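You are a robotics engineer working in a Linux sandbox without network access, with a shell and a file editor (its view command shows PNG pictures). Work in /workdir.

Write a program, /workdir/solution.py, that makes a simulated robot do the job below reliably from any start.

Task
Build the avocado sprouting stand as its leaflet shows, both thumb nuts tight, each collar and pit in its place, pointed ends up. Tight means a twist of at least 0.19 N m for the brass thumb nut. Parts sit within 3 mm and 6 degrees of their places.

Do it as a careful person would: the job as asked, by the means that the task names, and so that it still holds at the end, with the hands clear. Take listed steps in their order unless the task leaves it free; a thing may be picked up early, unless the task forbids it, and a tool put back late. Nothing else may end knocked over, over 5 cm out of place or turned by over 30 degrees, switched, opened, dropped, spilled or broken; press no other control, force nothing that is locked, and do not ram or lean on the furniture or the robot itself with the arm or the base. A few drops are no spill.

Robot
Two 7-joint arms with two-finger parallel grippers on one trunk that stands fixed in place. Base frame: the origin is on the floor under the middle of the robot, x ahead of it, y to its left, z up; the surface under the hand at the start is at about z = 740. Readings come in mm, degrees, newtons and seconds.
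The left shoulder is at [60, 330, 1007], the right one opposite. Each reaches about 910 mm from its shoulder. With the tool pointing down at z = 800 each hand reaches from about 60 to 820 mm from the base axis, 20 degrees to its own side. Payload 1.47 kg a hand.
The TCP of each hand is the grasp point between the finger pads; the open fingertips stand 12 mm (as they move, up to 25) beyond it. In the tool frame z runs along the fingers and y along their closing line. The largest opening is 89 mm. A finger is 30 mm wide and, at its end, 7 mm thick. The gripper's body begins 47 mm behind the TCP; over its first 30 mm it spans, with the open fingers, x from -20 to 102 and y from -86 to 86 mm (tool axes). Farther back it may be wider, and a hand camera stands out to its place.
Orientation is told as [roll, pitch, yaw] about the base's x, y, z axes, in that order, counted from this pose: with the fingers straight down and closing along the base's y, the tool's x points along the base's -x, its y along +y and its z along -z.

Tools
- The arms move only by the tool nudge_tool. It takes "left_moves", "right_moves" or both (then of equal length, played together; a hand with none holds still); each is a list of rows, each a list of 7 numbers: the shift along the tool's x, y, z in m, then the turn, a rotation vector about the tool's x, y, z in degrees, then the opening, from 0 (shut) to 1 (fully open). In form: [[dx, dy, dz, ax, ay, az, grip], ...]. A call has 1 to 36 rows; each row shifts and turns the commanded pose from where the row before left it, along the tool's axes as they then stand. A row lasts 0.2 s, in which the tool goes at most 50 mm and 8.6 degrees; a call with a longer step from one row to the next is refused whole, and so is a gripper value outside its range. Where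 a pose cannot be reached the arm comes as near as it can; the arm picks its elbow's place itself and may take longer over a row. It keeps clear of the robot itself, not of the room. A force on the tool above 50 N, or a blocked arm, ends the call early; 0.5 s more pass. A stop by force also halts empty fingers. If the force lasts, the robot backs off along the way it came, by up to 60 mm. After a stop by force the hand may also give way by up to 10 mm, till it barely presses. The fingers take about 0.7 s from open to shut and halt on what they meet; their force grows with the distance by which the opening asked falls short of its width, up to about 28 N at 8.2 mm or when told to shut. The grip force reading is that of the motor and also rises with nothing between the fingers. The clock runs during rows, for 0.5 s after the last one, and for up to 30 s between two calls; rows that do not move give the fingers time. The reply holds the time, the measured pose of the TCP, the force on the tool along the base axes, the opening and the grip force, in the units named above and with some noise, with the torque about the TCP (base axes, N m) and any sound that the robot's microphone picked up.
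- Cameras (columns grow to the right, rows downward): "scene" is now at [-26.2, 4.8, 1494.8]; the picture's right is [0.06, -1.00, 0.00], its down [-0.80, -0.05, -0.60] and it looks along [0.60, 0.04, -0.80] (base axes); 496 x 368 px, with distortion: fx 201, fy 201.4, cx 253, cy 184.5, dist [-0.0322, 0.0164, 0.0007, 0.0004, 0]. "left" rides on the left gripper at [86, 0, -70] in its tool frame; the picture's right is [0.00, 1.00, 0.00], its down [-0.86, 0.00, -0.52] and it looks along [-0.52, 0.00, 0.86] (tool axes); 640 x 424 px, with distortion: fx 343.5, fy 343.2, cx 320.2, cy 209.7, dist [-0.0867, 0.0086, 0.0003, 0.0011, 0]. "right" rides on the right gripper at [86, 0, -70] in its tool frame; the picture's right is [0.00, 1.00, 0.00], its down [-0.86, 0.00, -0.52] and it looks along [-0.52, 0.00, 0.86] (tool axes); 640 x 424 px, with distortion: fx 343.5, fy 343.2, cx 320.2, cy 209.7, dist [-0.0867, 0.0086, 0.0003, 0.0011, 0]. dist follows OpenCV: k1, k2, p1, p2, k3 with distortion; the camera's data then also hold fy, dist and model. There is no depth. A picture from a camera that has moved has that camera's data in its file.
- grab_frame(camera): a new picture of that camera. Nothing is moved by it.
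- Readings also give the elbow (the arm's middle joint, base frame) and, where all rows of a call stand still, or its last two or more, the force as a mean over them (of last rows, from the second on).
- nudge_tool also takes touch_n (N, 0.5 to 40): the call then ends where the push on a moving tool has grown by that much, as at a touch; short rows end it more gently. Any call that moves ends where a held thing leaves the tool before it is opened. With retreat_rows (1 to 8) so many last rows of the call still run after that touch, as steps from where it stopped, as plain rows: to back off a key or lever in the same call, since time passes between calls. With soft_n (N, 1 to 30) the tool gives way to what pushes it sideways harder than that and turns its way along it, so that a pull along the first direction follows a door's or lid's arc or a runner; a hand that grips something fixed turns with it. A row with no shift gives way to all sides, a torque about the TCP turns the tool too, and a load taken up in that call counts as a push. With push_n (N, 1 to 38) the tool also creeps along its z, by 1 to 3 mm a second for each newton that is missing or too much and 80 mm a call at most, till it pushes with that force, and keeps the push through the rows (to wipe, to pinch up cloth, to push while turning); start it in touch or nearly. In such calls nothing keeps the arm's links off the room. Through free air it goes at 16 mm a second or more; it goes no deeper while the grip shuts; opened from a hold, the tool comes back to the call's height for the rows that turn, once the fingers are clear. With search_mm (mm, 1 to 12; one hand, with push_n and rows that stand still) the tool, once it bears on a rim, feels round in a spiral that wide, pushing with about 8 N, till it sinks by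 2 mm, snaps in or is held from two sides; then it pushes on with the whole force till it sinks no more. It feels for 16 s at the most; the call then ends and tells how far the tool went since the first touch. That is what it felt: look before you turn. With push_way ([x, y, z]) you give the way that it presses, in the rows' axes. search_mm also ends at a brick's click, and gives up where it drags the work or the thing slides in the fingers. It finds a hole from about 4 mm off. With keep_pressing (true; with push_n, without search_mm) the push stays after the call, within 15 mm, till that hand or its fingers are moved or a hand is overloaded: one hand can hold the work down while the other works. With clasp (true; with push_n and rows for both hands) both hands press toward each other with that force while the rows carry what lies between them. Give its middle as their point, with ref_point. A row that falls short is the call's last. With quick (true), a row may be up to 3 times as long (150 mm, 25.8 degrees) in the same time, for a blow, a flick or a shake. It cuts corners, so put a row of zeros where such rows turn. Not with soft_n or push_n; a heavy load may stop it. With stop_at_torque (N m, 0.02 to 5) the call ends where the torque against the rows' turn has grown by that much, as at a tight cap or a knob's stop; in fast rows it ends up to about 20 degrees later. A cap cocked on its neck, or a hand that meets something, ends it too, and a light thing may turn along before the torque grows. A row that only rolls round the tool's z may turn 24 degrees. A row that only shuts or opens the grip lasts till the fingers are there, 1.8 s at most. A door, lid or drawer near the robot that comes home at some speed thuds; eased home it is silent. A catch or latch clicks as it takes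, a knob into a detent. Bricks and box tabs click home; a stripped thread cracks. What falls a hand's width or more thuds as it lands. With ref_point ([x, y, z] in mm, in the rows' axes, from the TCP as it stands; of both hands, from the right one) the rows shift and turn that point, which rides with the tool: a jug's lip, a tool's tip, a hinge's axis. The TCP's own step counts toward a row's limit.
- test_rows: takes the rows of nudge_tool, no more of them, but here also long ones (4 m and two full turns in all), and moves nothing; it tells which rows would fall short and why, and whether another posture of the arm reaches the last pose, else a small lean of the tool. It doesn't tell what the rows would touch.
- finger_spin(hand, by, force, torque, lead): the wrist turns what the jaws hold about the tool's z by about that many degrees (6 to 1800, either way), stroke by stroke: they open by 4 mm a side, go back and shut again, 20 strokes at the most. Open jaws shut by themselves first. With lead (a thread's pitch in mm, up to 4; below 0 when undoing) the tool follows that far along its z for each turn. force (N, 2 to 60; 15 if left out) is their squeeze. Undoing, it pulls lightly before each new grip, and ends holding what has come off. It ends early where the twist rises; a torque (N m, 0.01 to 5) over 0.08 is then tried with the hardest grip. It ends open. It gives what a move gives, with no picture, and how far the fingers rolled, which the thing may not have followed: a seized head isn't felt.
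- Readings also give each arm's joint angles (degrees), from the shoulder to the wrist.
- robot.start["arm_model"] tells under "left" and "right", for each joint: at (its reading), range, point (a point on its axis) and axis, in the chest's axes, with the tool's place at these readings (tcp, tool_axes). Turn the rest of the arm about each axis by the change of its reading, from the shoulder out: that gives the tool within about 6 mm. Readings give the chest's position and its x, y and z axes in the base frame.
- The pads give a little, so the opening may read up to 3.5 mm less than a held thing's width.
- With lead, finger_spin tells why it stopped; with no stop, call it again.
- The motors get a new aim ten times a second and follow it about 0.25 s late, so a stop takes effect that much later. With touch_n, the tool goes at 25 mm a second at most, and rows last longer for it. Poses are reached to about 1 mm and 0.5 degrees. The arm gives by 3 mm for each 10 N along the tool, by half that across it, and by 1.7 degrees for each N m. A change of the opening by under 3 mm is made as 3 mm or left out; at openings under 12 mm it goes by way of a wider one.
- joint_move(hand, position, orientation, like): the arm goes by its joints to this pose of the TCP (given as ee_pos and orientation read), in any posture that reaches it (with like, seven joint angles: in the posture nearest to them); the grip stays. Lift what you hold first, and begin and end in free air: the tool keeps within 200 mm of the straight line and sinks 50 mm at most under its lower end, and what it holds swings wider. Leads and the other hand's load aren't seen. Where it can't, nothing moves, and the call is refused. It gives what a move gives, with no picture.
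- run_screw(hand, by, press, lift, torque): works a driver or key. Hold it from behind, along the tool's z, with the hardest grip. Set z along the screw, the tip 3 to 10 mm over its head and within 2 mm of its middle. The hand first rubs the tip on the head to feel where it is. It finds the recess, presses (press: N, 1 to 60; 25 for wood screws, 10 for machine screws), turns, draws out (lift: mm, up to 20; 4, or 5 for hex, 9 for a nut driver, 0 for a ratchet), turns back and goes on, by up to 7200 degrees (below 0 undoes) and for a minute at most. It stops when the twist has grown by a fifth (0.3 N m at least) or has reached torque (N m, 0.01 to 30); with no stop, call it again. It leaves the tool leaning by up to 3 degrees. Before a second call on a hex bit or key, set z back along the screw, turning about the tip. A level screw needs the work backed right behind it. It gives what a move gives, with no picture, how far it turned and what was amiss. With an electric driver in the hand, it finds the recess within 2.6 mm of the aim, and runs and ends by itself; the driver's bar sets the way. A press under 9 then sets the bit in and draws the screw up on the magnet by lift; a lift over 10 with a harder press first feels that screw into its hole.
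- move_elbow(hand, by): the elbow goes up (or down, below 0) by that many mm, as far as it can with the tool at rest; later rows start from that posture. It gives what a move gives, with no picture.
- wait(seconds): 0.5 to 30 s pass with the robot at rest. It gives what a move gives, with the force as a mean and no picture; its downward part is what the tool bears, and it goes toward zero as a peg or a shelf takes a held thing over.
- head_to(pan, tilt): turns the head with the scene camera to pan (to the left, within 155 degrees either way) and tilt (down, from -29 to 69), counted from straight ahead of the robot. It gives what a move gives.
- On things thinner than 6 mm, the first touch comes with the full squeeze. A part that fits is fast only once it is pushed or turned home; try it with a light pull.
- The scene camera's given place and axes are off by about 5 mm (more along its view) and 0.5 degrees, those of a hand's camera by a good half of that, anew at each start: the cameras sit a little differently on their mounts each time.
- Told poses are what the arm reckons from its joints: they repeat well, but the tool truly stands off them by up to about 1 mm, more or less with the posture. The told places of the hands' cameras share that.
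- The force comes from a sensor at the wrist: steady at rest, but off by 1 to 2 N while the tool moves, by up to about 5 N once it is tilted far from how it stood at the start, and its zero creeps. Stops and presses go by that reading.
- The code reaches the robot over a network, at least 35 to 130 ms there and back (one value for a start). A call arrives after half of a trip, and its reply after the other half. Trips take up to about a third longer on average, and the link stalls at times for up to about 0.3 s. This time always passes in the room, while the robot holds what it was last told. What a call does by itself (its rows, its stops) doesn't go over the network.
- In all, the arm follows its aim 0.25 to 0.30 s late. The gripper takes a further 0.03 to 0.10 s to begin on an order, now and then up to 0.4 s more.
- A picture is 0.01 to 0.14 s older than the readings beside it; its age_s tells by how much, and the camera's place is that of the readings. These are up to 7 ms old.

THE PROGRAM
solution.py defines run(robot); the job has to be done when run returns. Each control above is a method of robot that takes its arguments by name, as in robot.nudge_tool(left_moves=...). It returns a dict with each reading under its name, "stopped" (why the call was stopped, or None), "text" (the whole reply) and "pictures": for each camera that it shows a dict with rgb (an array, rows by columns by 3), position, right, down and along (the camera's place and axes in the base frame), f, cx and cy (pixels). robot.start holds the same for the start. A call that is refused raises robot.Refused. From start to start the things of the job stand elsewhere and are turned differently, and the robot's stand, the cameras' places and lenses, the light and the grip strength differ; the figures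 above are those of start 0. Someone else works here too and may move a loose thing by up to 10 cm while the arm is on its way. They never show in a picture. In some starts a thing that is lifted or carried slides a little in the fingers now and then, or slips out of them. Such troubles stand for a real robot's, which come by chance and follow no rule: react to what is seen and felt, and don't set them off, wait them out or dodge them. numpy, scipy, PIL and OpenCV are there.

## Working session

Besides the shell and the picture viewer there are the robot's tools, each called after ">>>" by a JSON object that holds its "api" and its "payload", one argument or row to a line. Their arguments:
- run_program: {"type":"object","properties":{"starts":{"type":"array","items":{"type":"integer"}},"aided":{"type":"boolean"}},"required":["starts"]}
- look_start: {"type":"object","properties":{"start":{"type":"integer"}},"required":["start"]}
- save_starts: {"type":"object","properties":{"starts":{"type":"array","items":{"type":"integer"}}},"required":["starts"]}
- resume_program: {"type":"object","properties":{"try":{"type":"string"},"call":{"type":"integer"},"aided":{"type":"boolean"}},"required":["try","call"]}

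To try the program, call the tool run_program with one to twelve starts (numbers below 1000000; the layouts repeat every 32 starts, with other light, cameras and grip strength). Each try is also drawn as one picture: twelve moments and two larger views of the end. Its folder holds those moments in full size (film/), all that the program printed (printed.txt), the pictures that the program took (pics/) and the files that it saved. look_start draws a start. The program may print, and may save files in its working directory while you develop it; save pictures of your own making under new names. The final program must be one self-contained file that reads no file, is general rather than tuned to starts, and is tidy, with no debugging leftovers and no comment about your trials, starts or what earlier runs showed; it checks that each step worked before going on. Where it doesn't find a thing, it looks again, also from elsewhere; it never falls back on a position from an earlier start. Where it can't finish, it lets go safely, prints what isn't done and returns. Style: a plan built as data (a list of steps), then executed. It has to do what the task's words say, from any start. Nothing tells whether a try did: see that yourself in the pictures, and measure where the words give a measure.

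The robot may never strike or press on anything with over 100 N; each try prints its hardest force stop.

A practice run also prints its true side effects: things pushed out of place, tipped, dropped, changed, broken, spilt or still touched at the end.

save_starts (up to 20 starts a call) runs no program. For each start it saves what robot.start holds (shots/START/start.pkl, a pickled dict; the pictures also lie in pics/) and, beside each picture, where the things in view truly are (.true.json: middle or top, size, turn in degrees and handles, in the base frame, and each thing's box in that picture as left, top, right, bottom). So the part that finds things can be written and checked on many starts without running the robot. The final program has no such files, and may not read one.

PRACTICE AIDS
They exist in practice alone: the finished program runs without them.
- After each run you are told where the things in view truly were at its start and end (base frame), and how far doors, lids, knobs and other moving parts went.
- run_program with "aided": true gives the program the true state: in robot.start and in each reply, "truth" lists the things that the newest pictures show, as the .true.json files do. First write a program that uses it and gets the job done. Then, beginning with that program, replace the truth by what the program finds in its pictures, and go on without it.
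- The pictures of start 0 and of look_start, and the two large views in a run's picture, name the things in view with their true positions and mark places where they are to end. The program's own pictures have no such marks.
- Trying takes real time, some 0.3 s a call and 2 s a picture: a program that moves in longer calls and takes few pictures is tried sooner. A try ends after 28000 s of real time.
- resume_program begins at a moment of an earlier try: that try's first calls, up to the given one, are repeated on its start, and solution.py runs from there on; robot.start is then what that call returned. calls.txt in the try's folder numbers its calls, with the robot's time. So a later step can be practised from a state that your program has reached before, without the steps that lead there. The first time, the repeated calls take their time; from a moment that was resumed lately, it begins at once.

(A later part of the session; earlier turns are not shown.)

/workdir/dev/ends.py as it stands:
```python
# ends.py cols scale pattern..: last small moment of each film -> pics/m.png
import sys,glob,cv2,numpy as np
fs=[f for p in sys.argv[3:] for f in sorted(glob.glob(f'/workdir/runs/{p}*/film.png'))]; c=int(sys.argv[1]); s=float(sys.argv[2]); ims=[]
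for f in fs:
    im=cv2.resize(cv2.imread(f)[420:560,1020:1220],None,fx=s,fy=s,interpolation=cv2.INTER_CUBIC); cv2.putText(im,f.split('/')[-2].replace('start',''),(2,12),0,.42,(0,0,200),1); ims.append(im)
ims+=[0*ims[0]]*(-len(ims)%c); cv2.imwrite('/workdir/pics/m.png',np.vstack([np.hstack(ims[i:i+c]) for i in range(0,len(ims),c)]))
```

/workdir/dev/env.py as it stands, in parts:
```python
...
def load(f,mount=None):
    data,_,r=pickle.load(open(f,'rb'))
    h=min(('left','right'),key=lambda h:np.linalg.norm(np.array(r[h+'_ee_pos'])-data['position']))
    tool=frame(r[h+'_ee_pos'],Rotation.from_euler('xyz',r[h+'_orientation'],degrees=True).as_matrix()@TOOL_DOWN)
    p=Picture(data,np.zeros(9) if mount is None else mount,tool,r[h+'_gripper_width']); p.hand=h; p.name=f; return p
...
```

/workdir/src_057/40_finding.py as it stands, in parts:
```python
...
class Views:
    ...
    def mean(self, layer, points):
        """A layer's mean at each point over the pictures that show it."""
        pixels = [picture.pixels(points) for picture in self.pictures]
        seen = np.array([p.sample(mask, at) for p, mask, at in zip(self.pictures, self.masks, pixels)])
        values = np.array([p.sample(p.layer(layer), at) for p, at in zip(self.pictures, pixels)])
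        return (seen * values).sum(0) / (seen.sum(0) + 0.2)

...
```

>>> {"api": "run_program", "payload": {
  "starts": [618,650,682,714]
}}

```text
start 618: the program ran to its end; ended at 1256 s after 507 calls; force stops 0; side effects: none; picture: runs/057_start618/film.png
truly, at the start (base frame, mm): sprouting stand base middle [646.0, 40.0, 751.0], turned -90.0 degrees; stand post middle [455.0, 294.0, 791.0], turned -95.0 degrees; stand post middle [450.0, 238.0, 791.0], turned -95.0 degrees; vase rail middle [431.0, -124.0, 762.0], turned -179.0 degrees; glass vase middle [738.0, 81.0, 790.0], turned -119.0 degrees; white pit collar middle [530.0, -267.0, 749.0], turned 147.0 degrees; bare avocado pit middle [732.0, -213.0, 809.0], turned -88.0 degrees; glass vase middle [440.0, 72.0, 790.0], turned -29.0 degrees; teal pit collar middle [867.0, -312.0, 749.0], turned 82.0 degrees; sprouted avocado pit middle [734.0, -273.0, 807.0], turned -88.0 degrees; glass vase middle [627.0, 274.0, 790.0], turned 154.0 degrees; yellow pit collar middle [405.0, -114.0, 749.0], turned 41.0 degrees; leafy avocado pit middle [938.0, -174.0, 761.0], turned -53.0 degrees; bamboo stake middle [736.0, -309.0, 852.0], turned -88.0 degrees; brass thumb nut middle [704.0, 366.0, 748.0], turned -102.0 degrees; brass thumb nut middle [349.0, 380.0, 748.0], turned -51.0 degrees
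truly, at the end (base frame, mm): sprouting stand base middle [645.0, 41.0, 751.0], turned -89.0 degrees; stand post middle [646.0, -89.0, 793.0], turned -92.0 degrees; stand post middle [644.0, 171.0, 793.0], turned -2.0 degrees; vase rail middle [645.0, 41.0, 824.0], turned -89.0 degrees; glass vase middle [646.0, -36.0, 806.0], turned -163.0 degrees; white pit collar middle [644.0, 120.0, 857.0], turned 163.0 degrees; bare avocado pit middle [643.0, 120.0, 874.0], turned -88.0 degrees; glass vase middle [644.0, 119.0, 806.0], turned -53.0 degrees; teal pit collar middle [644.0, 41.0, 857.0], turned 82.0 degrees; sprouted avocado pit middle [644.0, 41.0, 871.0], turned 3.0 degrees; glass vase middle [645.0, 42.0, 806.0], turned 127.0 degrees; yellow pit collar middle [646.0, -36.0, 857.0], turned 57.0 degrees; leafy avocado pit middle [645.0, -36.0, 893.0], turned 133.0 degrees; bamboo stake middle [666.0, 3.0, 846.0], turned -4.0 degrees; brass thumb nut middle [646.0, -89.0, 837.0], turned 139.0 degrees; brass thumb nut middle [644.0, 171.0, 837.0], turned -95.0 degrees
Trouble with the vase at NEW: the part slipped out of the fingers.
Trouble with the stake: the part is not where it was seen.
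The stand is built.

start 650: the program ran to its end; ended at 1530 s after 611 calls; force stops 0; side effects: none; picture: runs/057_start650/film.png
truly, at the start (base frame, mm): sprouting stand base middle [646.0, 40.0, 751.0], turned -90.0 degrees; stand post middle [455.0, 294.0, 791.0], turned -95.0 degrees; stand post middle [450.0, 238.0, 791.0], turned -95.0 degrees; vase rail middle [431.0, -124.0, 762.0], turned -179.0 degrees; glass vase middle [738.0, 81.0, 790.0], turned -119.0 degrees; white pit collar middle [530.0, -267.0, 749.0], turned 147.0 degrees; bare avocado pit middle [732.0, -213.0, 809.0], turned -88.0 degrees; glass vase middle [440.0, 72.0, 790.0], turned -29.0 degrees; teal pit collar middle [867.0, -312.0, 749.0], turned 82.0 degrees; sprouted avocado pit middle [734.0, -273.0, 807.0], turned -88.0 degrees; glass vase middle [627.0, 274.0, 790.0], turned 154.0 degrees; yellow pit collar middle [405.0, -114.0, 749.0], turned 41.0 degrees; leafy avocado pit middle [938.0, -174.0, 761.0], turned -53.0 degrees; bamboo stake middle [736.0, -309.0, 852.0], turned -88.0 degrees; brass thumb nut middle [704.0, 366.0, 748.0], turned -102.0 degrees; brass thumb nut middle [349.0, 380.0, 748.0], turned -51.0 degrees
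truly, at the end (base frame, mm): sprouting stand base middle [646.0, 40.0, 751.0], turned -90.0 degrees; stand post middle [646.0, -90.0, 793.0], turned -93.0 degrees; stand post middle [645.0, 170.0, 793.0], turned -3.0 degrees; vase rail middle [646.0, 41.0, 824.0], turned -90.0 degrees; glass vase middle [646.0, -38.0, 806.0], turned -166.0 degrees; white pit collar middle [646.0, 119.0, 857.0], turned 162.0 degrees; bare avocado pit middle [645.0, 119.0, 874.0], turned -87.0 degrees; glass vase middle [646.0, 118.0, 806.0], turned -59.0 degrees; teal pit collar middle [646.0, 41.0, 857.0], turned 83.0 degrees; sprouted avocado pit middle [646.0, 41.0, 871.0], turned 33.0 degrees; glass vase middle [646.0, 40.0, 806.0], turned 108.0 degrees; yellow pit collar middle [646.0, -38.0, 857.0], turned 47.0 degrees; leafy avocado pit middle [644.0, -38.0, 893.0], turned -170.0 degrees; bamboo stake middle [667.0, 1.0, 846.0], turned -27.0 degrees; brass thumb nut middle [646.0, -90.0, 837.0], turned 139.0 degrees; brass thumb nut middle [645.0, 170.0, 837.0], turned -94.0 degrees
truly, parts that move: brown carton left bottom flap turns from 90 (shut) to 0 (open) degrees: 0 at the start, 0 to 0 on the way, 0 at the end
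Trouble with the sprouted pit: the part does not sit right.
Trouble with the stake: the part has shifted.
The stand is built.

start 682: the program ran to its end; ended at 1474 s after 573 calls; force stops 0; side effects: none; picture: runs/057_start682/film.png
truly, at the start (base frame, mm): sprouting stand base middle [646.0, 40.0, 751.0], turned -90.0 degrees; stand post middle [455.0, 294.0, 791.0], turned -96.0 degrees; stand post middle [450.0, 238.0, 791.0], turned -96.0 degrees; vase rail middle [431.0, -125.0, 762.0], turned -179.0 degrees; glass vase middle [738.0, 81.0, 790.0], turned -119.0 degrees; white pit collar middle [530.0, -267.0, 749.0], turned 147.0 degrees; bare avocado pit middle [732.0, -213.0, 809.0], turned -88.0 degrees; glass vase middle [440.0, 72.0, 790.0], turned -29.0 degrees; teal pit collar middle [867.0, -313.0, 749.0], turned 82.0 degrees; sprouted avocado pit middle [734.0, -273.0, 807.0], turned -88.0 degrees; glass vase middle [627.0, 274.0, 790.0], turned 154.0 degrees; yellow pit collar middle [405.0, -114.0, 749.0], turned 41.0 degrees; leafy avocado pit middle [938.0, -174.0, 761.0], turned -53.0 degrees; bamboo stake middle [735.0, -309.0, 852.0], turned -88.0 degrees; brass thumb nut middle [704.0, 365.0, 748.0], turned -102.0 degrees; brass thumb nut middle [349.0, 380.0, 748.0], turned -51.0 degrees
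truly, at the end (base frame, mm): sprouting stand base middle [646.0, 40.0, 751.0], turned -90.0 degrees; stand post middle [646.0, 170.0, 793.0], turned -2.0 degrees; vase rail middle [646.0, 40.0, 824.0], turned -90.0 degrees; glass vase middle [647.0, -38.0, 806.0], turned -162.0 degrees; white pit collar middle [647.0, 118.0, 857.0], turned 161.0 degrees; bare avocado pit middle [647.0, 118.0, 874.0], turned 3.0 degrees; glass vase middle [647.0, 119.0, 806.0], turned -59.0 degrees; teal pit collar middle [647.0, 41.0, 857.0], turned 78.0 degrees; sprouted avocado pit middle [647.0, 41.0, 871.0], turned -1.0 degrees; glass vase middle [647.0, 41.0, 806.0], turned 123.0 degrees; yellow pit collar middle [647.0, -38.0, 857.0], turned 55.0 degrees; leafy avocado pit middle [649.0, -36.0, 893.0], turned 75.0 degrees; bamboo stake middle [667.0, 1.0, 846.0], turned -89.0 degrees; brass thumb nut middle [646.0, -90.0, 837.0], turned 139.0 degrees; brass thumb nut middle [646.0, 170.0, 837.0], turned -95.0 degrees; salsa jar middle [495.0, -550.0, 778.0], turned -90.0 degrees
Trouble with the teal collar: the part slipped out of the fingers.
Trouble with the bare pit: the part does not sit right.
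The stand is built.

start 714: the program ran to its end; ended at 1693 s after 620 calls; force stops 0; side effects: none; picture: runs/057_start714/film.png
truly, at the start (base frame, mm): sprouting stand base middle [646.0, 40.0, 751.0], turned -90.0 degrees; stand post middle [455.0, 294.0, 791.0], turned -95.0 degrees; stand post middle [450.0, 238.0, 791.0], turned -95.0 degrees; vase rail middle [431.0, -124.0, 762.0], turned -179.0 degrees; glass vase middle [738.0, 81.0, 790.0], turned -119.0 degrees; white pit collar middle [530.0, -267.0, 749.0], turned 147.0 degrees; bare avocado pit middle [732.0, -213.0, 809.0], turned -88.0 degrees; glass vase middle [440.0, 72.0, 790.0], turned -29.0 degrees; teal pit collar middle [867.0, -312.0, 749.0], turned 82.0 degrees; sprouted avocado pit middle [734.0, -273.0, 807.0], turned -88.0 degrees; glass vase middle [627.0, 274.0, 790.0], turned 154.0 degrees; yellow pit collar middle [405.0, -114.0, 749.0], turned 41.0 degrees; leafy avocado pit middle [938.0, -174.0, 761.0], turned -53.0 degrees; bamboo stake middle [736.0, -309.0, 852.0], turned -88.0 degrees; brass thumb nut middle [704.0, 366.0, 748.0], turned -102.0 degrees; brass thumb nut middle [349.0, 380.0, 748.0], turned -51.0 degrees
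truly, at the end (base frame, mm): sprouting stand base middle [646.0, 40.0, 751.0], turned -90.0 degrees; stand post middle [645.0, -90.0, 793.0], turned -93.0 degrees; stand post middle [646.0, 170.0, 793.0], turned -3.0 degrees; vase rail middle [646.0, 41.0, 824.0], turned -90.0 degrees; glass vase middle [645.0, 41.0, 806.0], turned -149.0 degrees; white pit collar middle [646.0, 118.0, 857.0], turned 176.0 degrees; bare avocado pit middle [646.0, 118.0, 874.0], turned -89.0 degrees; glass vase middle [646.0, -37.0, 806.0], turned 45.0 degrees; teal pit collar middle [646.0, 41.0, 857.0], turned 82.0 degrees; sprouted avocado pit middle [646.0, 41.0, 871.0], turned 1.0 degrees; glass vase middle [646.0, 119.0, 806.0], turned 94.0 degrees; yellow pit collar middle [646.0, -36.0, 857.0], turned 56.0 degrees; leafy avocado pit middle [645.0, -33.0, 893.0], turned 113.0 degrees; bamboo stake middle [667.0, 2.0, 846.0], turned -111.0 degrees; brass thumb nut middle [645.0, -90.0, 837.0], turned 138.0 degrees; brass thumb nut middle [646.0, 170.0, 837.0], turned -97.0 degrees
Trouble with the vase at NEW: the part slipped out of the fingers.
Trouble with the vase at IN LEAF: the left hand did not get to its pose (out of reach).
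Trouble with the leafy pit: the part is not where it was seen.
The stand is built.
```

```bash
cd /workdir && cat dev/offsets.py && tail -5 dev/ends.txt && python dev/ends.py 2 3 057
```

```text
import numpy as np
for l in open('/workdir/dev/ends.txt'):
    g=[np.array(x.split(),float) for x in l.split('|')]; s=int(g[0][0]); b=g[0][1:3]
    P=g[1].reshape(2,2); k=np.sign(g[0][3]); P=P[np.argsort(k*P[:,1])]; X=(P[1]-P[0]); X/=np.linalg.norm(X); Y=np.array([-X[1],X[0]])
    d=lambda p,x,y=0: np.linalg.norm(p-b-x*X-y*Y)
    V=g[3].reshape(3,2); V=V[np.argsort(k*V[:,1])]; C=g[4].reshape(3,2); T=g[5][:6].reshape(3,2); a=np.radians(g[5][6])
    print(s,'post %.1f rail %.1f vase %.1f collar %.1f pits %.1f %.1f leafy middle %.1f (axis %.1f) stake %.1f'%(max(d(P[0],-130),d(P[1],130)),d(g[2],0),
      max(d(v,x) for v,x in zip(V,(-78,0,78))),max(d(v,x) for v,x in zip(C,(-78,0,78))),d(T[0],-78),d(T[1],0),d(T[2],78),d(T[2]-1.8*np.array([np.cos(a),np.sin(a)]),78),d(g[6],39,21)))
619 646 27 -90 | 646 -103 647 157 | 646 26 | 647 105 647 26 645 -52 | 647 105 647 27 646 -52 | 647 105 647 27 646 -52 138 | 668 -12
620 681 60 -79 | 656 188 706 -67 | 681 60 | 667 137 681 61 697 -16 | 666 136 681 61 697 -17 | 667 136 681 61 696 -16 89 | 709 26
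621 618 6 -83 | 634 -123 602 135 | 619 7 | 628 -71 618 7 609 83 | 609 83 619 6 628 -71 | 609 83 619 6 628 -69 66 | 644 -28
622 633 -70 -87 | 641 -200 626 60 | 634 -70 | 633 -69 629 8 638 -147 | 629 8 634 -69 637 -148 | 629 9 634 -69 639 -146 65 | 657 -108
623 672 -26 -96 | 659 -155 685 103 | 672 -26 | 664 -103 681 51 672 -25 | 680 52 673 -26 664 -103 | 680 52 673 -25 665 -101 101 | 689 -67
```

View /workdir/pics/m.png

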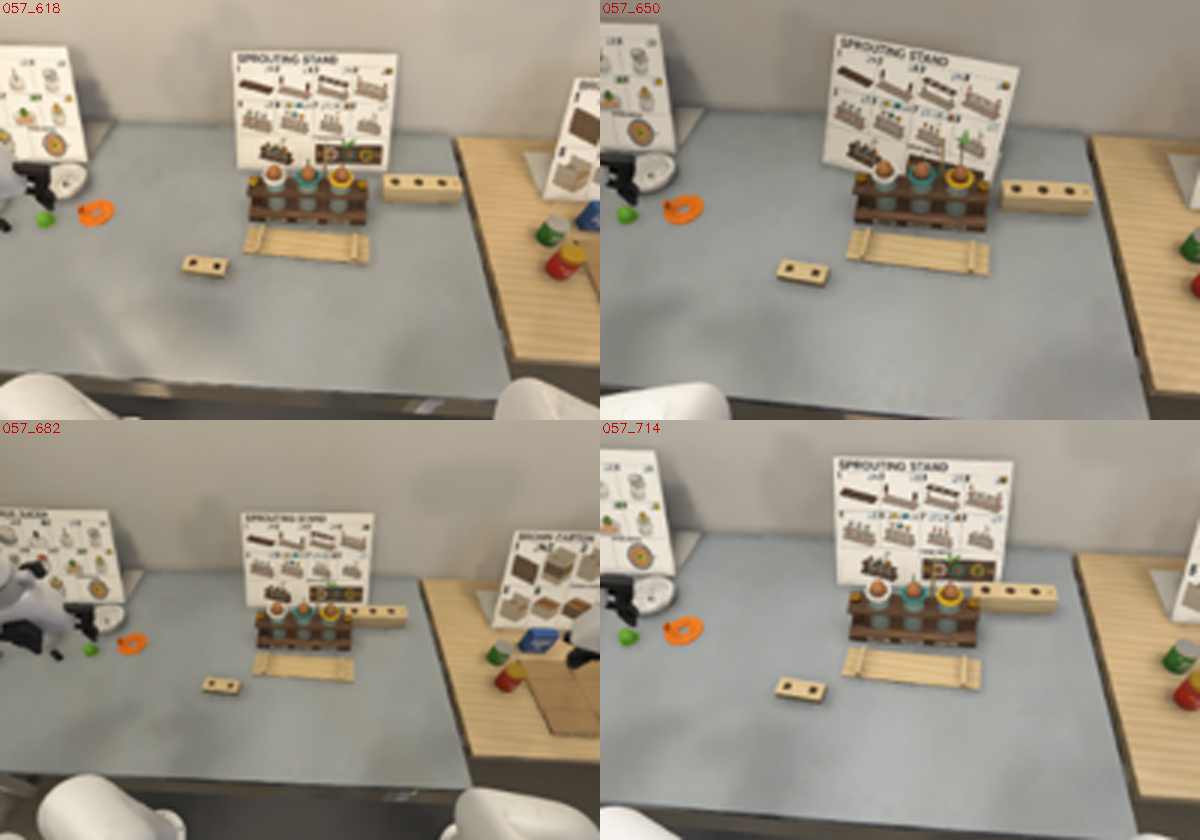

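```bash
cd /workdir && mv dev/ends.txt dev/ends_055.txt && cat > dev/ends.txt <<'E'
618 645 41 -89 | 646 -89 644 171 | 645 41 | 646 -36 644 119 645 42 | 644 120 644 41 646 -36 | 643 120 644 41 645 -36 133 | 666 3
650 646 40 -90 | 646 -90 645 170 | 646 41 | 646 -38 646 118 646 40 | 646 119 646 41 646 -38 | 645 119 646 41 644 -38 -170 | 667 1
682 646 40 -90 | 646 -90 646 170 | 646 40 | 647 -38 647 119 647 41 | 647 118 647 41 647 -38 | 647 118 647 41 649 -36 75 | 667 1
714 646 40 -90 | 645 -90 646 170 | 646 41 | 645 41 646 -37 646 119 | 646 118 646 41 646 -36 | 646 118 646 41 645 -33 113 | 667 2
E
python dev/offsets.py; ls src; cat src/75*.py 2>/dev/null | head -400
```

```text
618 post 0.0 rail 0.0 vase 1.1 collar 1.1 pits 1.7 1.0 leafy middle 1.2 (axis 0.7) stake 0.9
650 post 0.5 rail 1.0 vase 0.3 collar 1.0 pits 1.2 1.0 leafy middle 2.3 (axis 0.6) stake 0.2
682 post 0.0 rail 0.0 vase 1.4 collar 1.4 pits 1.0 1.4 leafy middle 3.6 (axis 2.5) stake 0.0
714 post 0.5 rail 1.0 vase 1.4 collar 2.0 pits 0.3 1.0 leafy middle 5.0 (axis 3.3) stake 1.1
00_head.py
05_sizes.py
10_geometry.py
20_picture.py
25_colour.py
30_models.py
35_calibration.py
40_finding.py
50_hand.py
60_scene.py
70_planning.py
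75_looking.py
80_building.py
90_plan.py
# ---------------------------------------------------------------- getting about and looking

SIDE_VIEWS = (-110, -70, 70, 110)
SHIFT = 4.0  # a part that shows farther than this from where it was thought to be has moved


class Lookout:
    """Moves the hands over the table and keeps the scene up to date with their cameras."""

    def __init__(self, robot, places):
        self.link = Link(robot)
        self.hands = [Hand(self.link, "left", 1), Hand(self.link, "right", -1)]
        self.scene = Scene(places)
        self.planner = Planner(self.scene, self.hands)
        self.stand_just_found = False
        self.shifts = itertools.cycle(((-40, 60), (40, -50), (0, 0), (-90, -40), (20, 110)))

    def lose(self, part, why):
        if part is self.scene.base:
            part.doubtful = True
        else:
            self.scene.forget(part)
        return Trouble(why)

    def shifted_off(self, part):
        part.doubtful |= tilt(part.pose) > 45
        return Trouble("the part has shifted")

    def check_grip(self, hand, stopped=None):
        if hand.part and (hand.opening < hand.asked + 2.5 or "left the tool" in (stopped or "")):
            part, hand.part, hand.way_out = hand.part, None, UP
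            part.pose = hand.pose @ hand.hold
            raise self.lose(part, "the part slipped out of the fingers")

    def loosen_up(self, hand):
        """Give an arm a roomy posture again. A wrist that is bent to its end gets free by turning the tool upright."""
        for _ in range(3):
            hand.play(self.planner.route(hand, hand.rest))
            if hand.pose[2, 3] > hand.rest[2, 3] - 20:
                break
            hand.move(frame(hand.aim[:3, 3] + 30 * UP, tool_turn(tool_angles(hand.aim[:3, :3])[0], 0)))
        hand.reset()

    def travel(self, hand, goal):
        if hand.cramped() and not hand.part:
            self.loosen_up(hand)
        stopped = hand.play(self.planner.route(hand, goal))
        self.check_grip(hand, stopped)
        miss = as_six(inverse(goal) @ hand.pose)
        if stopped or np.linalg.norm(miss[:3]) > 6 or np.linalg.norm(miss[3:]) > 3:
            hand.strained = True
            raise Trouble(f"the {hand.name} hand did not get to its pose ({stopped or 'out of reach'})")

    def park(self, hand):
        if gap(hand.aim, hand.parking) > 20:
            self.travel(hand, hand.parking)

    def go(self, hand, goal):
        """Take a hand to a pose by a free way, with the other hand out of it."""
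        self.park(self.hands[hand is self.hands[0]])
        self.travel(hand, goal)

    def look_from(self, hand, tool):
        """A picture from this pose, or from as near as the arm and the things around allow."""
        hand.asked = FULL_OPENING
        tool = hand.within_reach(tool, 20)
        while min(self.scene.clearance(moved(tool, gripper_cloud(round(FULL_OPENING)))), self.scene.headroom(hand.forearm(tool))) < 18:
            tool = hand.within_reach(shifted(tool, 10 * UP), 20)
        self.go(hand, tool)
        return hand.picture()

    def look_around(self, hand, point, twists, pitch=0.0):
        """Pictures from several sides, with the fingers over a point."""
        ahead = heading(point - hand.shoulder) + 180
        twists = sorted(twists, reverse=hand.twist(hand.aim) > 0)
        return [self.look_from(hand, frame(point, tool_turn(ahead + twist, pitch))) for twist in twists]

    def nearer_hand(self, point):
        """The hand that is nearer to a point; one that is out of its parking place counts as a little nearer."""
        return min(self.hands, key=lambda hand: np.linalg.norm(point - hand.shoulder) - 40 * (gap(hand.aim, hand.parking) > 20))

    def look_over(self, part):
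        """Pictures of a part from above and from several sides."""
        cloud = moved(part.pose, part.kind.cloud)
        point = np.r_[cloud[:, :2].mean(0), cloud[:, 2].max() + 60]
        return self.look_around(self.nearer_hand(point), point, (-100, 0, 100))

    def look_aslant(self, pit):
        """Pictures of a seated pit from its sides, which show how it leans. The fingers stay above any leaves."""
        point = moved(pit.pose, (0, 0, PIT_BELLY)) + (135 if pit.kind is PITS["leafy"] else 50) * UP
        return self.look_around(self.nearer_hand(point), point, SIDE_VIEWS, -20)

    def overview(self, shift=(0, 0)):
        """Pictures straight down on the whole table."""
        turn = tool_turn(180, 31)
        return [self.look_from(hand, frame((x + shift[0], (y + shift[1]) * hand.side, 1150) - turn @ CAMERA_SEAT, turn))
                for hand in self.hands for x, y in ((450, 330), (740, 330), (690, 50), (450, 50))]

    def find_base(self):
        """Look over the table, from other places each time, till the stand's base shows. Gives its pose and the pictures."""
        for shift in ((0, 0), *itertools.islice(self.shifts, 3)):
            pictures = self.overview(shift)
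            for pose in self.scene.chart(pictures).find_base():
                return flat(*pose[:2, 3], TABLE, heading(pose[:, 0])), pictures
        raise Trouble("the stand's base is not in sight")

    def survey(self):
        """Find the stand's base, calibrate the cameras on it and find the parts."""
        for hand in self.hands:
            hand.set_opening(FULL_OPENING)
            hand.reset()
        base, pictures = self.find_base()
        around = [picture for hand in self.hands[::-1]
                  for picture in self.look_around(hand, np.r_[base[:2, 3], 985], (-135, -45, 45, 135))]
        base, agreement = calibrate(around + pictures[2:4] + pictures[6:8], [hand.mount for hand in self.hands], base)
        if agreement < 0.5:
            raise Trouble("the cameras' views of the base do not agree")
        for hand in self.hands:
            hand.aim = hand.pose
        for picture in pictures:
            picture.recalibrated()
        self.scene.base = self.scene.add(BASE, Views(pictures + around).facing(BASE, base))
        self.scene.take_stock(pictures + around)

    def look_for(self, kind):
        """The loose things of a kind. If any part is missing, the table is looked over again, then the spot where it was lost."""
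        mirages = []
        for part in list(self.scene.things):
            if part.doubtful and not part.lost and not self.examine(part):
                self.scene.forget(part)
        for _ in range(4):
            for part in self.scene.take_stock(self.overview(next(self.shifts)), mirages) if self.scene.incomplete(kind) else ():
                if not self.examine(part):
                    self.scene.things.remove(part)
                    mirages.append(part)
            while self.scene.shadows:
                shadow = self.scene.shadows.pop()
                if self.scene.missing(shadow.kind) and not self.examine(self.scene.add(shadow.kind, shadow.pose, doubtful=True)):
                    self.scene.things.pop()
            if self.scene.loose(kind):
                return self.scene.loose(kind)
        raise Trouble("the part is nowhere in sight")

    def examine(self, part):
        """Find out from close by how a part lies that may have fallen or rolled. Gives whether it is there."""
        for _ in range(2):
            before, pictures = part.pose, self.look_over(part)
            pose, merit = self.scene.search(self.scene.views(pictures, part), part.kind, before)
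            if merit < part.kind.seen:
                return False
            part.pose = pose
            if gap(pose, before) < 50:
                break
        if part.kind is RAIL:
            views = self.scene.views(pictures, part)
            part.pose = views.facing(RAIL, part.pose, QUARTERS)
            part.overturned = views.stake_hole(RAIL, part.pose) != QUARTERS[0]
        part.doubtful = False
        return True

    def look_at(self, hand, part):
        """Measure a loose part from where the hand is. Gives how far it is from where it was thought to be, or None if unseen."""
        kind, picture = self.scene.kind_of(part), hand.picture()
        leeway = 0.02 if kind is not RAIL and tilt(part.pose) < 2 else 1.5 if kind is RAIL or kind.layer == "pit" else 0.4
        pose, merit = self.scene.views([picture], part).study(kind, part.pose, (6, 6, leeway, leeway, leeway, 4))
        if merit < kind.glimpsed:
            return None
        shift = float(np.linalg.norm(moved(pose, (0, 0, kind.middle)) - moved(part.pose, (0, 0, kind.middle))))
        if shift > SHIFT or not picture.flat:
            self.scene.carry(part, pose)
        return shift

    def measure_stand(self, pictures):
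        """Take a new measure of the stand. Gives whether the pictures show it near where it was."""
        base = self.scene.base
        pose, agreement = self.scene.views(pictures, base).measure(self.scene.kind_of(base), base.pose, (2, 2, 0.01, 0.01, 0.01, 0.8))
        if agreement > 0.5 and (gap(pose, base.pose) > 5 or not pictures[0].flat):
            self.scene.carry(base, pose)
        return agreement > 0.5 or agreement > 0.3 and gap(pose, base.pose) < 1.5

    def check_stand(self, picture):
        if not self.measure_stand([picture]) and not self.stand_just_found:
            self.scene.base.doubtful = True
            raise Trouble("the stand is not where it was")

    def find_stand(self):
        """Look for the stand after it has been shifted."""
        base = self.scene.base
        if not self.measure_stand(self.look_over(base)):
            pose, _ = self.find_base()
            self.scene.carry(base, max((pose, pose @ flat(0, 0, 0, 180)), key=lambda trial: trial[:3, 0] @ base.pose[:3, 0]))
            if not self.measure_stand(self.look_over(base)):
                raise Trouble("the stand is not in sight")
        base.doubtful, self.stand_just_found = False, True

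    def measure_collar(self, pit_place, pictures):
        """The seat that a pit's collar offers, as the pictures show it."""
        collar = min((thing for thing in self.scene.things if thing.kind in COLLARS.values()),
                     key=lambda thing: gap(thing.pose, self.scene.base.pose @ pit_place))
        upright = flat(*collar.pose[:2, 3], TABLE + COLLAR_Z)
        pose, agreement = self.scene.views(pictures, collar).measure(collar.kind, upright, (1.5, 1.5, 0.02, 0.02, 0.02, 1))
        if agreement > 0.4:
            depth = unit(pictures[0].pose[:3, 2] * (1, 1, 0)) * pictures[0].flat
            collar.pose = shifted(pose, depth * (depth @ (upright - pose)[:3, 3]))
        return frame((*collar.pose[:2, 3], TABLE + PIT_Z), self.scene.base.pose[:3, :3])

    def sits_right(self, part, pictures, lean):
        """Whether the pictures show a built-in part in its place. Its pose is noted if they show it at all."""
        self.measure_stand(pictures)
        views, middle = self.scene.views(pictures, part), (0, 0, part.kind.middle)
        goal = self.measure_collar(part.goal, pictures) if part.kind.layer == "pit" else self.scene.base.pose @ part.goal
        supposed = frame(goal[:3, 3], swing(part.pose[:3, 2], UP) @ part.pose[:3, :3])
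        if part.kind.layer == "pit":
            pose, merit = views.study(part.kind, supposed, (1, 1, 1, 8, 8, 8))
        else:
            pose, merit = views.as_supposed(part.kind, supposed)
        if merit < part.kind.seen or part.kind is RAIL and views.stake_hole(RAIL, pose) != QUARTERS[0]:
            return False
        part.pose = pose
        return np.linalg.norm(moved(pose, middle) - moved(goal, middle)) < 3 and tilt(pose) < lean

    def confirm(self, part, lean, hand=None):
        """Make sure that a part sits in its place, at first from where a hand is; if it doesn't, it counts as loose again."""
        pit = part.kind.layer == "pit"
        if hand and not pit and self.sits_right(part, [hand.picture()], lean):
            return
        if self.sits_right(part, self.look_aslant(part) if pit else self.look_over(part), lean):
            return
        part.goal, part.doubtful = None, not pit or gap(part.pose, self.scene.base.pose @ part.goal) > 3 or tilt(part.pose) < lean
        raise Trouble("the part does not sit right")
```

```bash
cd /workdir && cat src/30_models.py && cat src/9*.py
```

```text
# ---------------------------------------------------------------- shapes


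def finger_reach(opening):
    """How far the fingertips stand beyond the TCP; they swing forward on their links as they close."""
    return math.sqrt(55.0 ** 2 - (opening / 2 - 8.9) ** 2) - 30.0


def finger_pieces(opening, spacing=1e9):
    """The fingers as convex pieces in the tool's frame."""
    tip, inner = finger_reach(opening) - 1.5, opening / 2
    pieces = [lattice((-15, 15), (inner, inner + 7), (tip - 38, tip), spacing),
              lattice((-12, 12), (inner + 7, inner + 13), (tip - 40, tip - 10), spacing),
              lattice((-15, 15), (inner + 3, inner + 20), (tip - 54, tip - 35), spacing),
              lattice((-10, 10), (inner + 16, inner + 34), (tip - 66, tip - 44), 2 * spacing),
              lattice((-9, 9), (inner + 30, inner + 46), (tip - 84, tip - 56), 2 * spacing)]
    return pieces + [p * (1, -1, 1) for p in pieces]


def drum(radius, low, high, centre=(0.0, 0.0)):
    return np.vstack([ring(radius, low, centre), ring(radius, high, centre)])


def block(half_x, half_y, low, high, centre=(0.0, 0.0)):
    return np.vstack([rectangle(half_x, half_y, low, centre), rectangle(half_x, half_y, high, centre)])


class Solid:
    """An upright cylinder (one half size) or box (two) that the grippers keep clear of."""

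    def __init__(self, halves, low, high, seat=np.eye(4)):
        self.halves = np.atleast_1d(np.array(halves, float))
        self.half_height = (high - low) / 2
        self.seat = seat @ frame((0, 0, (low + high) / 2))
        self.corners = moved(self.seat, block(self.halves[0], self.halves[-1], -self.half_height, self.half_height))

    def distance(self, points, pose):
        return float(self.distances(points, pose).min())

    def distances(self, points, pose):
        """How far each point is from this solid; below zero if inside."""
        q = np.abs(moved(inverse(pose @ self.seat), points))
        sides = np.linalg.norm(q[:, :2], axis=1, keepdims=True) if len(self.halves) == 1 else q[:, :2]
        beyond = np.c_[sides - self.halves, q[:, 2] - self.half_height]
        return np.linalg.norm(np.maximum(beyond, 0), axis=1) + np.minimum(beyond.max(1), 0)

    def cloud(self, spacing=14):
        h = self.half_height
        if len(self.halves) == 2:
            return moved(self.seat, lattice(*[(-half, half) for half in self.halves], (-h, h), spacing))
        rings = [ring(self.halves[0], z, count=4 + int(self.halves[0] / 2)) for z in np.linspace(-h, h, 2 + int(h / 8))]
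        return moved(self.seat, np.vstack(rings))


FOREARM = Solid((150, 78), -48, 48, frame((100, 0, 0)))
GRIPPER_SOLIDS = {Solid((24.5, 52), -80, -47, frame((3.5, 0, 0))): 14, Solid((38, 52), -160, -80): 25,
                  Solid((12.5, 20), -120, -82, frame((-45.5, 0, 0))): 14, Solid((18, 16), -100, -62, frame((92, 0, 0))): 14,
                  Solid((18, 6), -122, -92, frame((56, 0, 0))): 16}
GRIPPER_BODY = np.vstack([solid.cloud(spacing) for solid, spacing in GRIPPER_SOLIDS.items()]
                         + [ring(46, z, count=12) for z in (-180, -210, -240, -270)])


@functools.lru_cache(maxsize=None)
def gripper_cloud(opening):
    return np.vstack(finger_pieces(opening, 8) + [GRIPPER_BODY])


def creases(half_x, half_y, low, high):
    """The twelve edges of a box."""
    foot, top = rectangle(half_x, half_y, low), rectangle(half_x, half_y, high)
    return [loop_edges(foot, "any", 3.0), loop_edges(top, "any", 3.0)] + [
        loop_edges(np.array(ends), "any", 6.0) for ends in zip(foot, top)]


def circle(radius, z, centre=(0.0, 0.0)):
    return loop_edges(ring(radius, z, centre, 72 if radius > 8 else 24), "any", 5.0)


class Kind:
    """What a sort of thing looks like and how it is held.

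    pieces: its convex pieces, each with the colour layer that shows it (or None).
    solids: the room that it takes up. foliage: the room that its leaves may take up.
    slices: (height, half sizes) of level cuts through it, to find it by.
    lines: its creases and rims.
    rims: outlines of dark holes in its upper face. bores: (radius, from, to, centre) of holes to see through.
    width: its width between the pads. low: the height on it that the fingers reach down to.
    sides: in how many turns about its axis it is the same (0 if round).
    seen: the least merit of a fit that shows it; glimpsed: the same where it is expected.
    """

    def __init__(self, pieces, solids, slices=(), lines=(), rims=(), bores=(), width=0.0, low=0.0, sides=0, spacing=1.5,
                 layer=None, foliage=(), seen=0.9, glimpsed=0.9):
        self.pieces, self.slices, self.lines, self.rims, self.bores = pieces, slices, lines, rims, bores
        self.solids = [*solids, *foliage]
        self.width, self.low, self.sides, self.spacing = width, low, sides, spacing
        self.seen, self.glimpsed = seen, glimpsed
        self.layer = layer or pieces[0][1]
        self.height = max(points[:, 2].max() for points, _ in pieces)
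        self.core, self.cloud = (np.vstack([solid.cloud() for solid in group]) for group in (solids, self.solids))
        self.middle = PIT_BELLY if self.layer == "pit" else (pieces[0][0][:, 2].min() + pieces[0][0][:, 2].max()) / 2

    @property
    def stands(self):
        """Whether it stands safely on the bare table."""
        return self.layer != "pit" and self.height < 3 * self.width

    def rest(self, posture):
        """Its pose on a level, with its middle over the origin: upright, on its side and pointing along x, or upside down."""
        return frame(((0, 0, 0), (-self.middle, 0, self.width / 2), (0, 0, self.height))[posture], rotation((0, 90 * posture, 0)))

    def settled(self, pose):
        """The pose in which it rests on the table if it nearly does so at this one; else this pose."""
        posture, middle = posture_of(pose), moved(pose, (0, 0, self.middle))
        rest = flat(*middle[:2], TABLE, heading(pose[:, 2 * (posture == 1)])) @ self.rest(posture)
        near = angle_between(pose[:3, 2], rest[:3, 2]) < 8 and -8 < middle[2] - moved(rest, (0, 0, self.middle))[2] < 3
        return rest if near and self.layer != "pit" and posture else pose

    def reversed(self, pose):
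        """The pose with the thing turned end for end in the same room."""
        return pose @ frame((0, 0, 2 * self.middle), rotation((0, 180, 0)))

    def shape(self, pose):
        return [moved(pose, points) for points, _ in self.pieces]

    def outline(self, picture, pose):
        edges = outline_edges(picture, pose, self.pieces, self.spacing)
        eye = moved(inverse(pose), picture.eye)
        for corners in self.rims:
            if eye[2] > corners[0, 2] + 15:
                edges.append(loop_edges(corners, "dark", 1.0, 1.5 if len(corners) == 4 else 0.0))
        for radius, low, high, centre in self.bores:
            bore = loop_edges(ring(radius, high, centre, 48), self.layer, 4.0, inward=False)
            wall_in_view = np.sum((bore.points[:, :2] - centre) * (eye - bore.points)[:, :2], 1) < 0
            bore.points[wall_in_view, 2] = low
            through = bore.points + (eye - bore.points) * ((low + high - 2 * bore.points[:, 2:]) / (eye[2] - bore.points[:, 2:]))
            edges.append(bore.where(np.linalg.norm(through[:, :2] - centre, axis=1) < radius))
        return edges

    def all_edges(self, picture, pose):
        """Its outline, with the creases and rims that it does not hide itself."""
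        edges, eye = self.outline(picture, pose), moved(inverse(pose), picture.eye)
        for line in self.lines:
            sight = line.points + np.geomspace(2, 120, 16)[:, None, None] * unit(eye - line.points)
            depths = np.min([solid.distances(sight.reshape(-1, 3), np.eye(4)) for solid in self.solids], 0)
            edges.append(line.where((depths.reshape(sight.shape[:2]) > -0.5).all(0) | (self.layer == "glass")))
        return edges


def collar_kind(colour):
    return Kind([(drum(28, SPIGOT, COLLAR_HEIGHT), colour), (drum(19.5, 0, SPIGOT), None)],
                [Solid(28, SPIGOT, COLLAR_HEIGHT), Solid(19.5, 0, SPIGOT)], [(15, 27)],
                [circle(28, COLLAR_HEIGHT), circle(28, SPIGOT), circle(22, COLLAR_HEIGHT), circle(19.5, 0), circle(11, 0)],
                width=56, low=3.5)


def pit_kind(root, stem, leaves):
    """Root and shoot grow crooked, so only their nearer halves count as its outline."""
    pieces = [(np.vstack([ring(radius, z, count=24) for z, radius in PIT_PROFILE]), "pit")]
    solids = [Solid(12, 0, 6), Solid(17.5, 6, 27), Solid(12, 27, 43)]
    if stem:
        pieces += [(drum(2, -root / 2, 0), "root"), (drum(1.8, 43, 43 + stem / 2), "stem"),
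                   (drum(2, -root, -root / 2), None), (drum(1.8, 43 + stem / 2, 43 + stem), None)]
        solids += [Solid(4, -root, 0), Solid(4, 43, 43 + stem)]
    if leaves:
        pieces.append((drum(leaves / 2, 43 + stem, 58 + stem), None))
    return Kind(pieces, solids, [(PIT_BELLY, 16)], width=35, foliage=[Solid(leaves, 43 + stem, 63 + stem)] if leaves else [])


def board_kind(half_x, half_y, height, layer="pine", circles=(), **more):
    return Kind([(block(half_x, half_y, 0, height), layer)], [Solid((half_x, half_y), 0, height)], [(height, (half_x, half_y))],
                creases(half_x, half_y, 0, height) + [circle(radius, height, centre) for radius, centre in circles],
                **{"sides": 2, "spacing": 3.0, **more})


VASE_HOLES = [(BORE, (x, 0)) for x in (-VASE_X, 0, VASE_X)]
LEAFLET_FACE = frame((0, -10, 0), rotation((-28, 0, 0)))
LEAFLET = Kind([(moved(LEAFLET_FACE, block(210, 0.5, 0, 297)), "paper")],
               [Solid((210, 4), 0, 297, LEAFLET_FACE), Solid((140, 70), 0, 100, frame((0, 115, 0)))],
               [(0, (210, 10))], sides=1, spacing=6.0)
REST = board_kind(141, 39, 6)
REST.solids += [Solid((5, 39), 6, 17.5, frame((x, 0, 0))) for x in (-110, 110)]
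HOLDER = board_kind(48, 20, 20, width=40, low=8)
RACK = board_kind(100, 25.5, 52, width=51, low=40, glimpsed=0.72)
BASE = board_kind(147, 42, BASE_HEIGHT, "walnut", VASE_HOLES, width=84, low=3, sides=1,
                  rims=[rectangle(7.25, 7.25, BASE_HEIGHT, (x, 0)) for x in (-POST_X, POST_X)]
                  + [ring(3.5, BASE_HEIGHT, STAKE_SPOT, 16)])
RAIL = board_kind(145, 30, RAIL_THICKNESS, "walnut", VASE_HOLES + [(3.5, at) for at in (STAKE_SPOT, (-POST_X, 0), (POST_X, 0))],
                  width=60, low=1.5, sides=1, bores=[(radius, 0, RAIL_THICKNESS, centre) for radius, centre in VASE_HOLES])
STAND = Kind([*BASE.pieces, (block(145, 30, RAIL_Z, RAIL_TOP), "walnut")], [*BASE.solids, Solid((145, 30), RAIL_Z, RAIL_TOP)],
             BASE.slices, BASE.lines + [Edges(line.points + RAIL_Z * UP, line.tangents, "any") for line in RAIL.lines[:-2]],
             bores=[(radius, RAIL_Z, RAIL_TOP, centre) for radius, centre in VASE_HOLES],
             width=62, low=RAIL_Z - 3, sides=1, spacing=3.0)
STAND_ROOM = Solid((147, 36), 0, RAIL_TOP)
POST = Kind([(block(9.8, 9.8, TENON, POST_SHOULDER), "dark"), (block(6.8, 6.8, 1, TENON), "any"),
             (drum(3, POST_SHOULDER, POST_HEIGHT), "any")],
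            [Solid((7, 7), 0, TENON), Solid((10, 10), TENON, POST_SHOULDER), Solid(3, POST_SHOULDER, POST_HEIGHT)],
            [(30, 10), (50, 10), (68, 10)], creases(9.8, 9.8, TENON, POST_SHOULDER), width=20, low=48, sides=4, layer="walnut")
NUT = Kind([(np.vstack([drum(12, 3.8, 14.6), ring(11, 16)]), "brass"), (drum(7.3, 0, 4), None)], [Solid(12, 3.8, 16), Solid(7.3, 0, 4)],
           [(12, 12)], [circle(11, 16), circle(3.5, 0)], width=24, low=3.5)
VASE = Kind([(drum(23, 0, VASE_HEIGHT), "glass")], [Solid(23, 0, VASE_HEIGHT)], [(5, 22), (50, 22), (97, 22)],
            [circle(23, VASE_HEIGHT)], width=46, low=78, spacing=2.5)
STAKE = Kind([(drum(3, 0, STAKE_LENGTH), "bamboo")], [Solid(3, 0, STAKE_LENGTH)], [], [circle(3, 0), circle(3, STAKE_LENGTH)],
             width=6, low=176, spacing=2.5, seen=1.15, glimpsed=0.7)
COLLARS = {colour: collar_kind(colour) for colour in ("white", "teal", "yellow")}
PITS = {"bare": pit_kind(0, 0, 0), "sprouted": pit_kind(26, 24, 0), "leafy": pit_kind(39, 58, 23)}
STOCK = {POST: 2, RAIL: 1, NUT: 2, VASE: 3, STAKE: 1, **dict.fromkeys([*COLLARS.values(), *PITS.values()], 1)}
# ---------------------------------------------------------------- the plan


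class Place:
    """Where a part belongs, in the base's frame.

    depth: how far it goes down from where it can first meet a rim. push: the force that ends its way down.
    slack: how near to its seat it has to get. thread: how much further it is screwed. lean: how aslant it may look there.
    """

    def __init__(self, kind, spot, depth=0.0, push=0.0, slack=2.5, thread=0.0, lean=5.5):
        self.kind, self.goal, self.depth, self.push = kind, frame(spot), depth, push
        self.slack, self.thread, self.lean = slack, thread, lean


ENDS = {"NEW": -POST_X, "IN LEAF": POST_X}
LABELS = {"NEW": -VASE_X, "SPROUTED": 0.0, "IN LEAF": VASE_X}
PIT_PLACES = {f"the {name} pit": Place(kind, (x, 0, PIT_Z), lean=4.3) for (name, kind), x in zip(PITS.items(), LABELS.values())}
PARTS = {
    **{f"the post at the {end} end": Place(POST, (x, 0, BASE_HEIGHT - TENON), TENON, 10) for end, x in ENDS.items()},
    "the rail": Place(RAIL, (0, 0, RAIL_Z), POST_HEIGHT - POST_SHOULDER, 3),
    **{f"the thumb nut at the {end} end": Place(NUT, (x, 0, RAIL_TOP), 5, 4, thread=THREAD, lean=12) for end, x in ENDS.items()},
    **{f"the vase at {label}": Place(VASE, (x, 0, VASE_Z), RAIL_TOP - VASE_Z, 5) for label, x in LABELS.items()},
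    **{f"the {name} collar": Place(kind, (x, 0, COLLAR_Z), SPIGOT + 2, 5) for (name, kind), x in zip(COLLARS.items(), LABELS.values())},
    **PIT_PLACES,
    "the stake": Place(STAKE, (*STAKE_SPOT, STAKE_Z), RAIL_TOP - STAKE_Z, 3, slack=4),
}

PLAN = [
    ("finding the base and the parts", Builder.survey, ()),
    ("making room around the base", Builder.make_room, ()),
    *[(name, Builder.build_in, (place,)) for name, place in PARTS.items()],
    ("putting back what was slid aside", Builder.put_back, ()),
    *[(f"pressing on {name}", Builder.press_home, (place,)) for name, place in PARTS.items() if place.kind is NUT],
    ("the last check", Builder.check_all, (list(PIT_PLACES.values()),)),
]


def run(robot):
    builder = Builder(robot, list(PARTS.values()))
    pending = list(PLAN)
    try:
        while pending:
            builder.step, action, arguments = pending[0]
            action(builder, *arguments)
            pending.pop(0)
        print("The stand is built.")
    except MISHAPS as trouble:
        print(f"Stopped because {trouble}. Not done: {', '.join(name for name, _, _ in pending)}.")
    finally:
        with contextlib.suppress(*MISHAPS):
            builder.clear_off()
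```

```bash
cd /workdir && cat > dev/leafy_fit.py <<'E'
import numpy as np
rows=[]
for f in ('ends_046.txt','ends_055.txt','ends.txt'):
  for l in open('/workdir/dev/'+f):
    g=[np.array(x.split(),float) for x in l.split('|')]; s=int(g[0][0]); b=g[0][1:3]
    P=g[1].reshape(2,2); k=np.sign(g[0][3]); P=P[np.argsort(k*P[:,1])]; X=(P[1]-P[0]); X/=np.linalg.norm(X); Y=np.array([-X[1],X[0]])
    b=(b+P.sum(0)+g[2]*0)/3
    V=g[3].reshape(3,2); V=V[np.argsort(k*V[:,1])]; C=g[4].reshape(3,2); T=g[5][:6].reshape(3,2); a=np.radians(g[5][6])
    n=b+78*X
    rows.append((s,*(V[2]-n),*(C[2]-n),*(T[2]-C[2]),a,*(T[2]-n)))
R=np.array(rows); print(len(R))
print('vase-nominal',R[:,1:3].mean(0),R[:,1:3].std(0)); print('collar-nominal',R[:,3:5].mean(0),R[:,3:5].std(0))
z=R[:,5]+1j*R[:,6]; A=np.c_[np.exp(1j*R[:,7]),np.ones(len(R))]
c=np.linalg.lstsq(A,z,rcond=None)[0]; r=z-A@c; print(c, r.real.std(), r.imag.std())
print(np.sort(np.hypot(R[:,8],R[:,9])).round(1))
for row,e in zip(R,r): 
    if np.hypot(*row[8:10])>2.9: print(int(row[0]), row[1:7].round(1), round(np.degrees(row[7])), np.round(e,1))
E
python dev/leafy_fit.py; ls shots | head -40 | tr '\n' ' '; python - <<'E'
import json,glob
f=sorted(glob.glob('/workdir/shots/0/pics/*scene*.true.json'))[0]
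d=json.load(open(f))
for t in (d if isinstance(d,list) else d.get('things',d)):
    print(json.dumps(t)[:420])
E
```

```text
51
vase-nominal [0.12055462 0.18625329] [0.60795555 0.59645981]
collar-nominal [0.41467227 0.20586113] [0.56731018 0.64181865]
[1.79586961+0.09774323j 0.17701869+0.00351281j] 0.8650157109607968 0.7267343620301225
[0.2 0.4 1.  1.  1.  1.  1.  1.  1.2 1.3 1.5 1.6 1.7 1.7 2.  2.  2.  2.
 2.  2.  2.1 2.1 2.1 2.1 2.1 2.2 2.2 2.2 2.3 2.3 2.4 2.4 2.4 2.4 2.4 2.5
 2.6 2.6 2.7 2.7 2.8 2.9 2.9 3.  3.1 3.2 3.2 3.4 3.6 3.7 5. ]
510 [1.  0.1 2.  0.1 0.  2. ] 103 (0.3+0.3j)
514 [ 0. -0.  1.  1. -1.  2.] 158 (0.5+1.4j)
520 [0.  0.1 0.  1.1 2.  2. ] 71 (1.3+0.3j)
527 [0.8 0.6 0.8 0.6 2.  1. ] 36 (0.4-0.1j)
702 [-0.4  1.   0.6  1.   1.   2. ] 79 (0.6+0.2j)
612 [ 0.4 -0.1  0.4  0.9  2.   1. ] 45 (0.6-0.3j)
615 [0.2 0.7 1.2 0.7 0.  2. ] 76 (-0.5+0.2j)
616 [0.  0.4 0.  0.4 2.  2. ] 60 (1+0.4j)
682 [1. 0. 1. 0. 2. 2.] 75 (1.5+0.2j)
714 [ 0.6  1.   0.6  2.  -1.   3. ] 113 (-0.4+1.4j)
0 1 10 11 12 13 14 15 16 17 18 19 2 20 21 22 23 24 25 26 27 28 29 3 30 31 4 5 500 501 502 503 504 505 506 507 508 509 510 511 {"name": "sprouting stand base", "centre": [648.0, 29.0, 751.0], "size": [294.0, 84.0, 22.0], "yaw": -89.0, "tilt": 0, "foot_top_z": [740.0, 762.0], "box": [225, 157, 287, 175]}
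{"name": "stand post", "centre": [418.0, 202.0, 791.0], "size": [20.0, 20.0, 92.0], "yaw": -118.0, "tilt": 0, "foot_top_z": [745.0, 837.0], "box": [207, 190, 215, 204]}
{"name": "stand post", "centre": [392.0, 152.0, 791.0], "size": [20.0, 20.0, 92.0], "yaw": -118.0, "tilt": 0, "foot_top_z": [745.0, 837.0], "box": [218, 197, 226, 210]}
{"name": "vase rail", "centre": [439.0, 26.0, 749.0], "size": [290.0, 60.0, 9.0], "yaw": 175.0, "tilt": 2, "foot_top_z": [740.0, 758.0], "box": [241, 174, 265, 235]}
{"name": "glass vase", "centre": [650.0, 361.0, 790.0], "size": [46.0, 46.0, 100.0], "yaw": 98.0, "tilt": 0, "foot_top_z": [740.0, 840.0], "box": [181, 144, 196, 165]}
{"name": "white pit collar", "centre": [588.0, -343.0, 749.0], "size": [56.0, 56.0, 18.0], "yaw": -146.0, "tilt": 0, "foot_top_z": [740.0, 758.0], "box": [328, 175, 340, 185]}
{"name": "bare avocado pit", "centre": [742.0, -251.0, 809.0], "size": [35.0, 35.0, 43.0], "yaw": -87.0, "tilt": 0, "foot_top_z": [787.0, 830.0]}
{"name": "glass vase", "centre": [744.0, 45.0, 790.0], "size": [46.0, 46.0, 100.0], "yaw": 136.0, "tilt": 0, "foot_top_z": [740.0, 840.0], "box": [250, 136, 260, 155]}
{"name": "teal pit collar", "centre": [393.0, -107.0, 749.0], "size": [56.0, 56.0, 18.0], "yaw": -110.0, "tilt": 0, "foot_top_z": [740.0, 758.0], "box": [278, 206, 292, 219]}
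{"name": "sprouted avocado pit", "centre": [746.0, -311.0, 807.0], "size": [35.0, 35.0, 91.0], "yaw": -87.0, "tilt": 0, "foot_top_z": [761.0, 852.0]}
{"name": "glass vase", "centre": [745.0, 182.0, 790.0], "size": [46.0, 46.0, 100.0], "yaw": 75.0, "tilt": 0, "foot_top_z": [740.0, 840.0]}
{"name": "yellow pit collar", "centre": [547.0, -160.0, 749.0], "size": [56.0, 56.0, 18.0], "yaw": -99.0, "tilt": 0, "foot_top_z": [740.0, 758.0], "box": [290, 179, 302, 189]}
{"name": "leafy avocado pit", "centre": [536.0, -249.0, 755.0], "size": [40.0, 35.0, 158.0], "yaw": 111.0, "tilt": 93, "foot_top_z": [725.0, 785.0], "box": [304, 171, 324, 201]}
{"name": "bamboo stake", "centre": [748.0, -347.0, 852.0], "size": [6.0, 6.0, 200.0], "yaw": -87.0, "tilt": 0, "foot_top_z": [752.0, 952.0]}
{"name": "brass thumb nut", "centre": [619.0, 464.0, 748.0], "size": [24.0, 24.0, 16.0], "yaw": -163.0, "tilt": 0, "foot_top_z": [740.0, 756.0], "box": [166, 162, 171, 167]}
{"name": "brass thumb nut", "centre": [724.0, 265.0, 748.0], "size": [24.0, 24.0, 16.0], "yaw": -159.0, "tilt": 0, "foot_top_z": [740.0, 756.0]}
```

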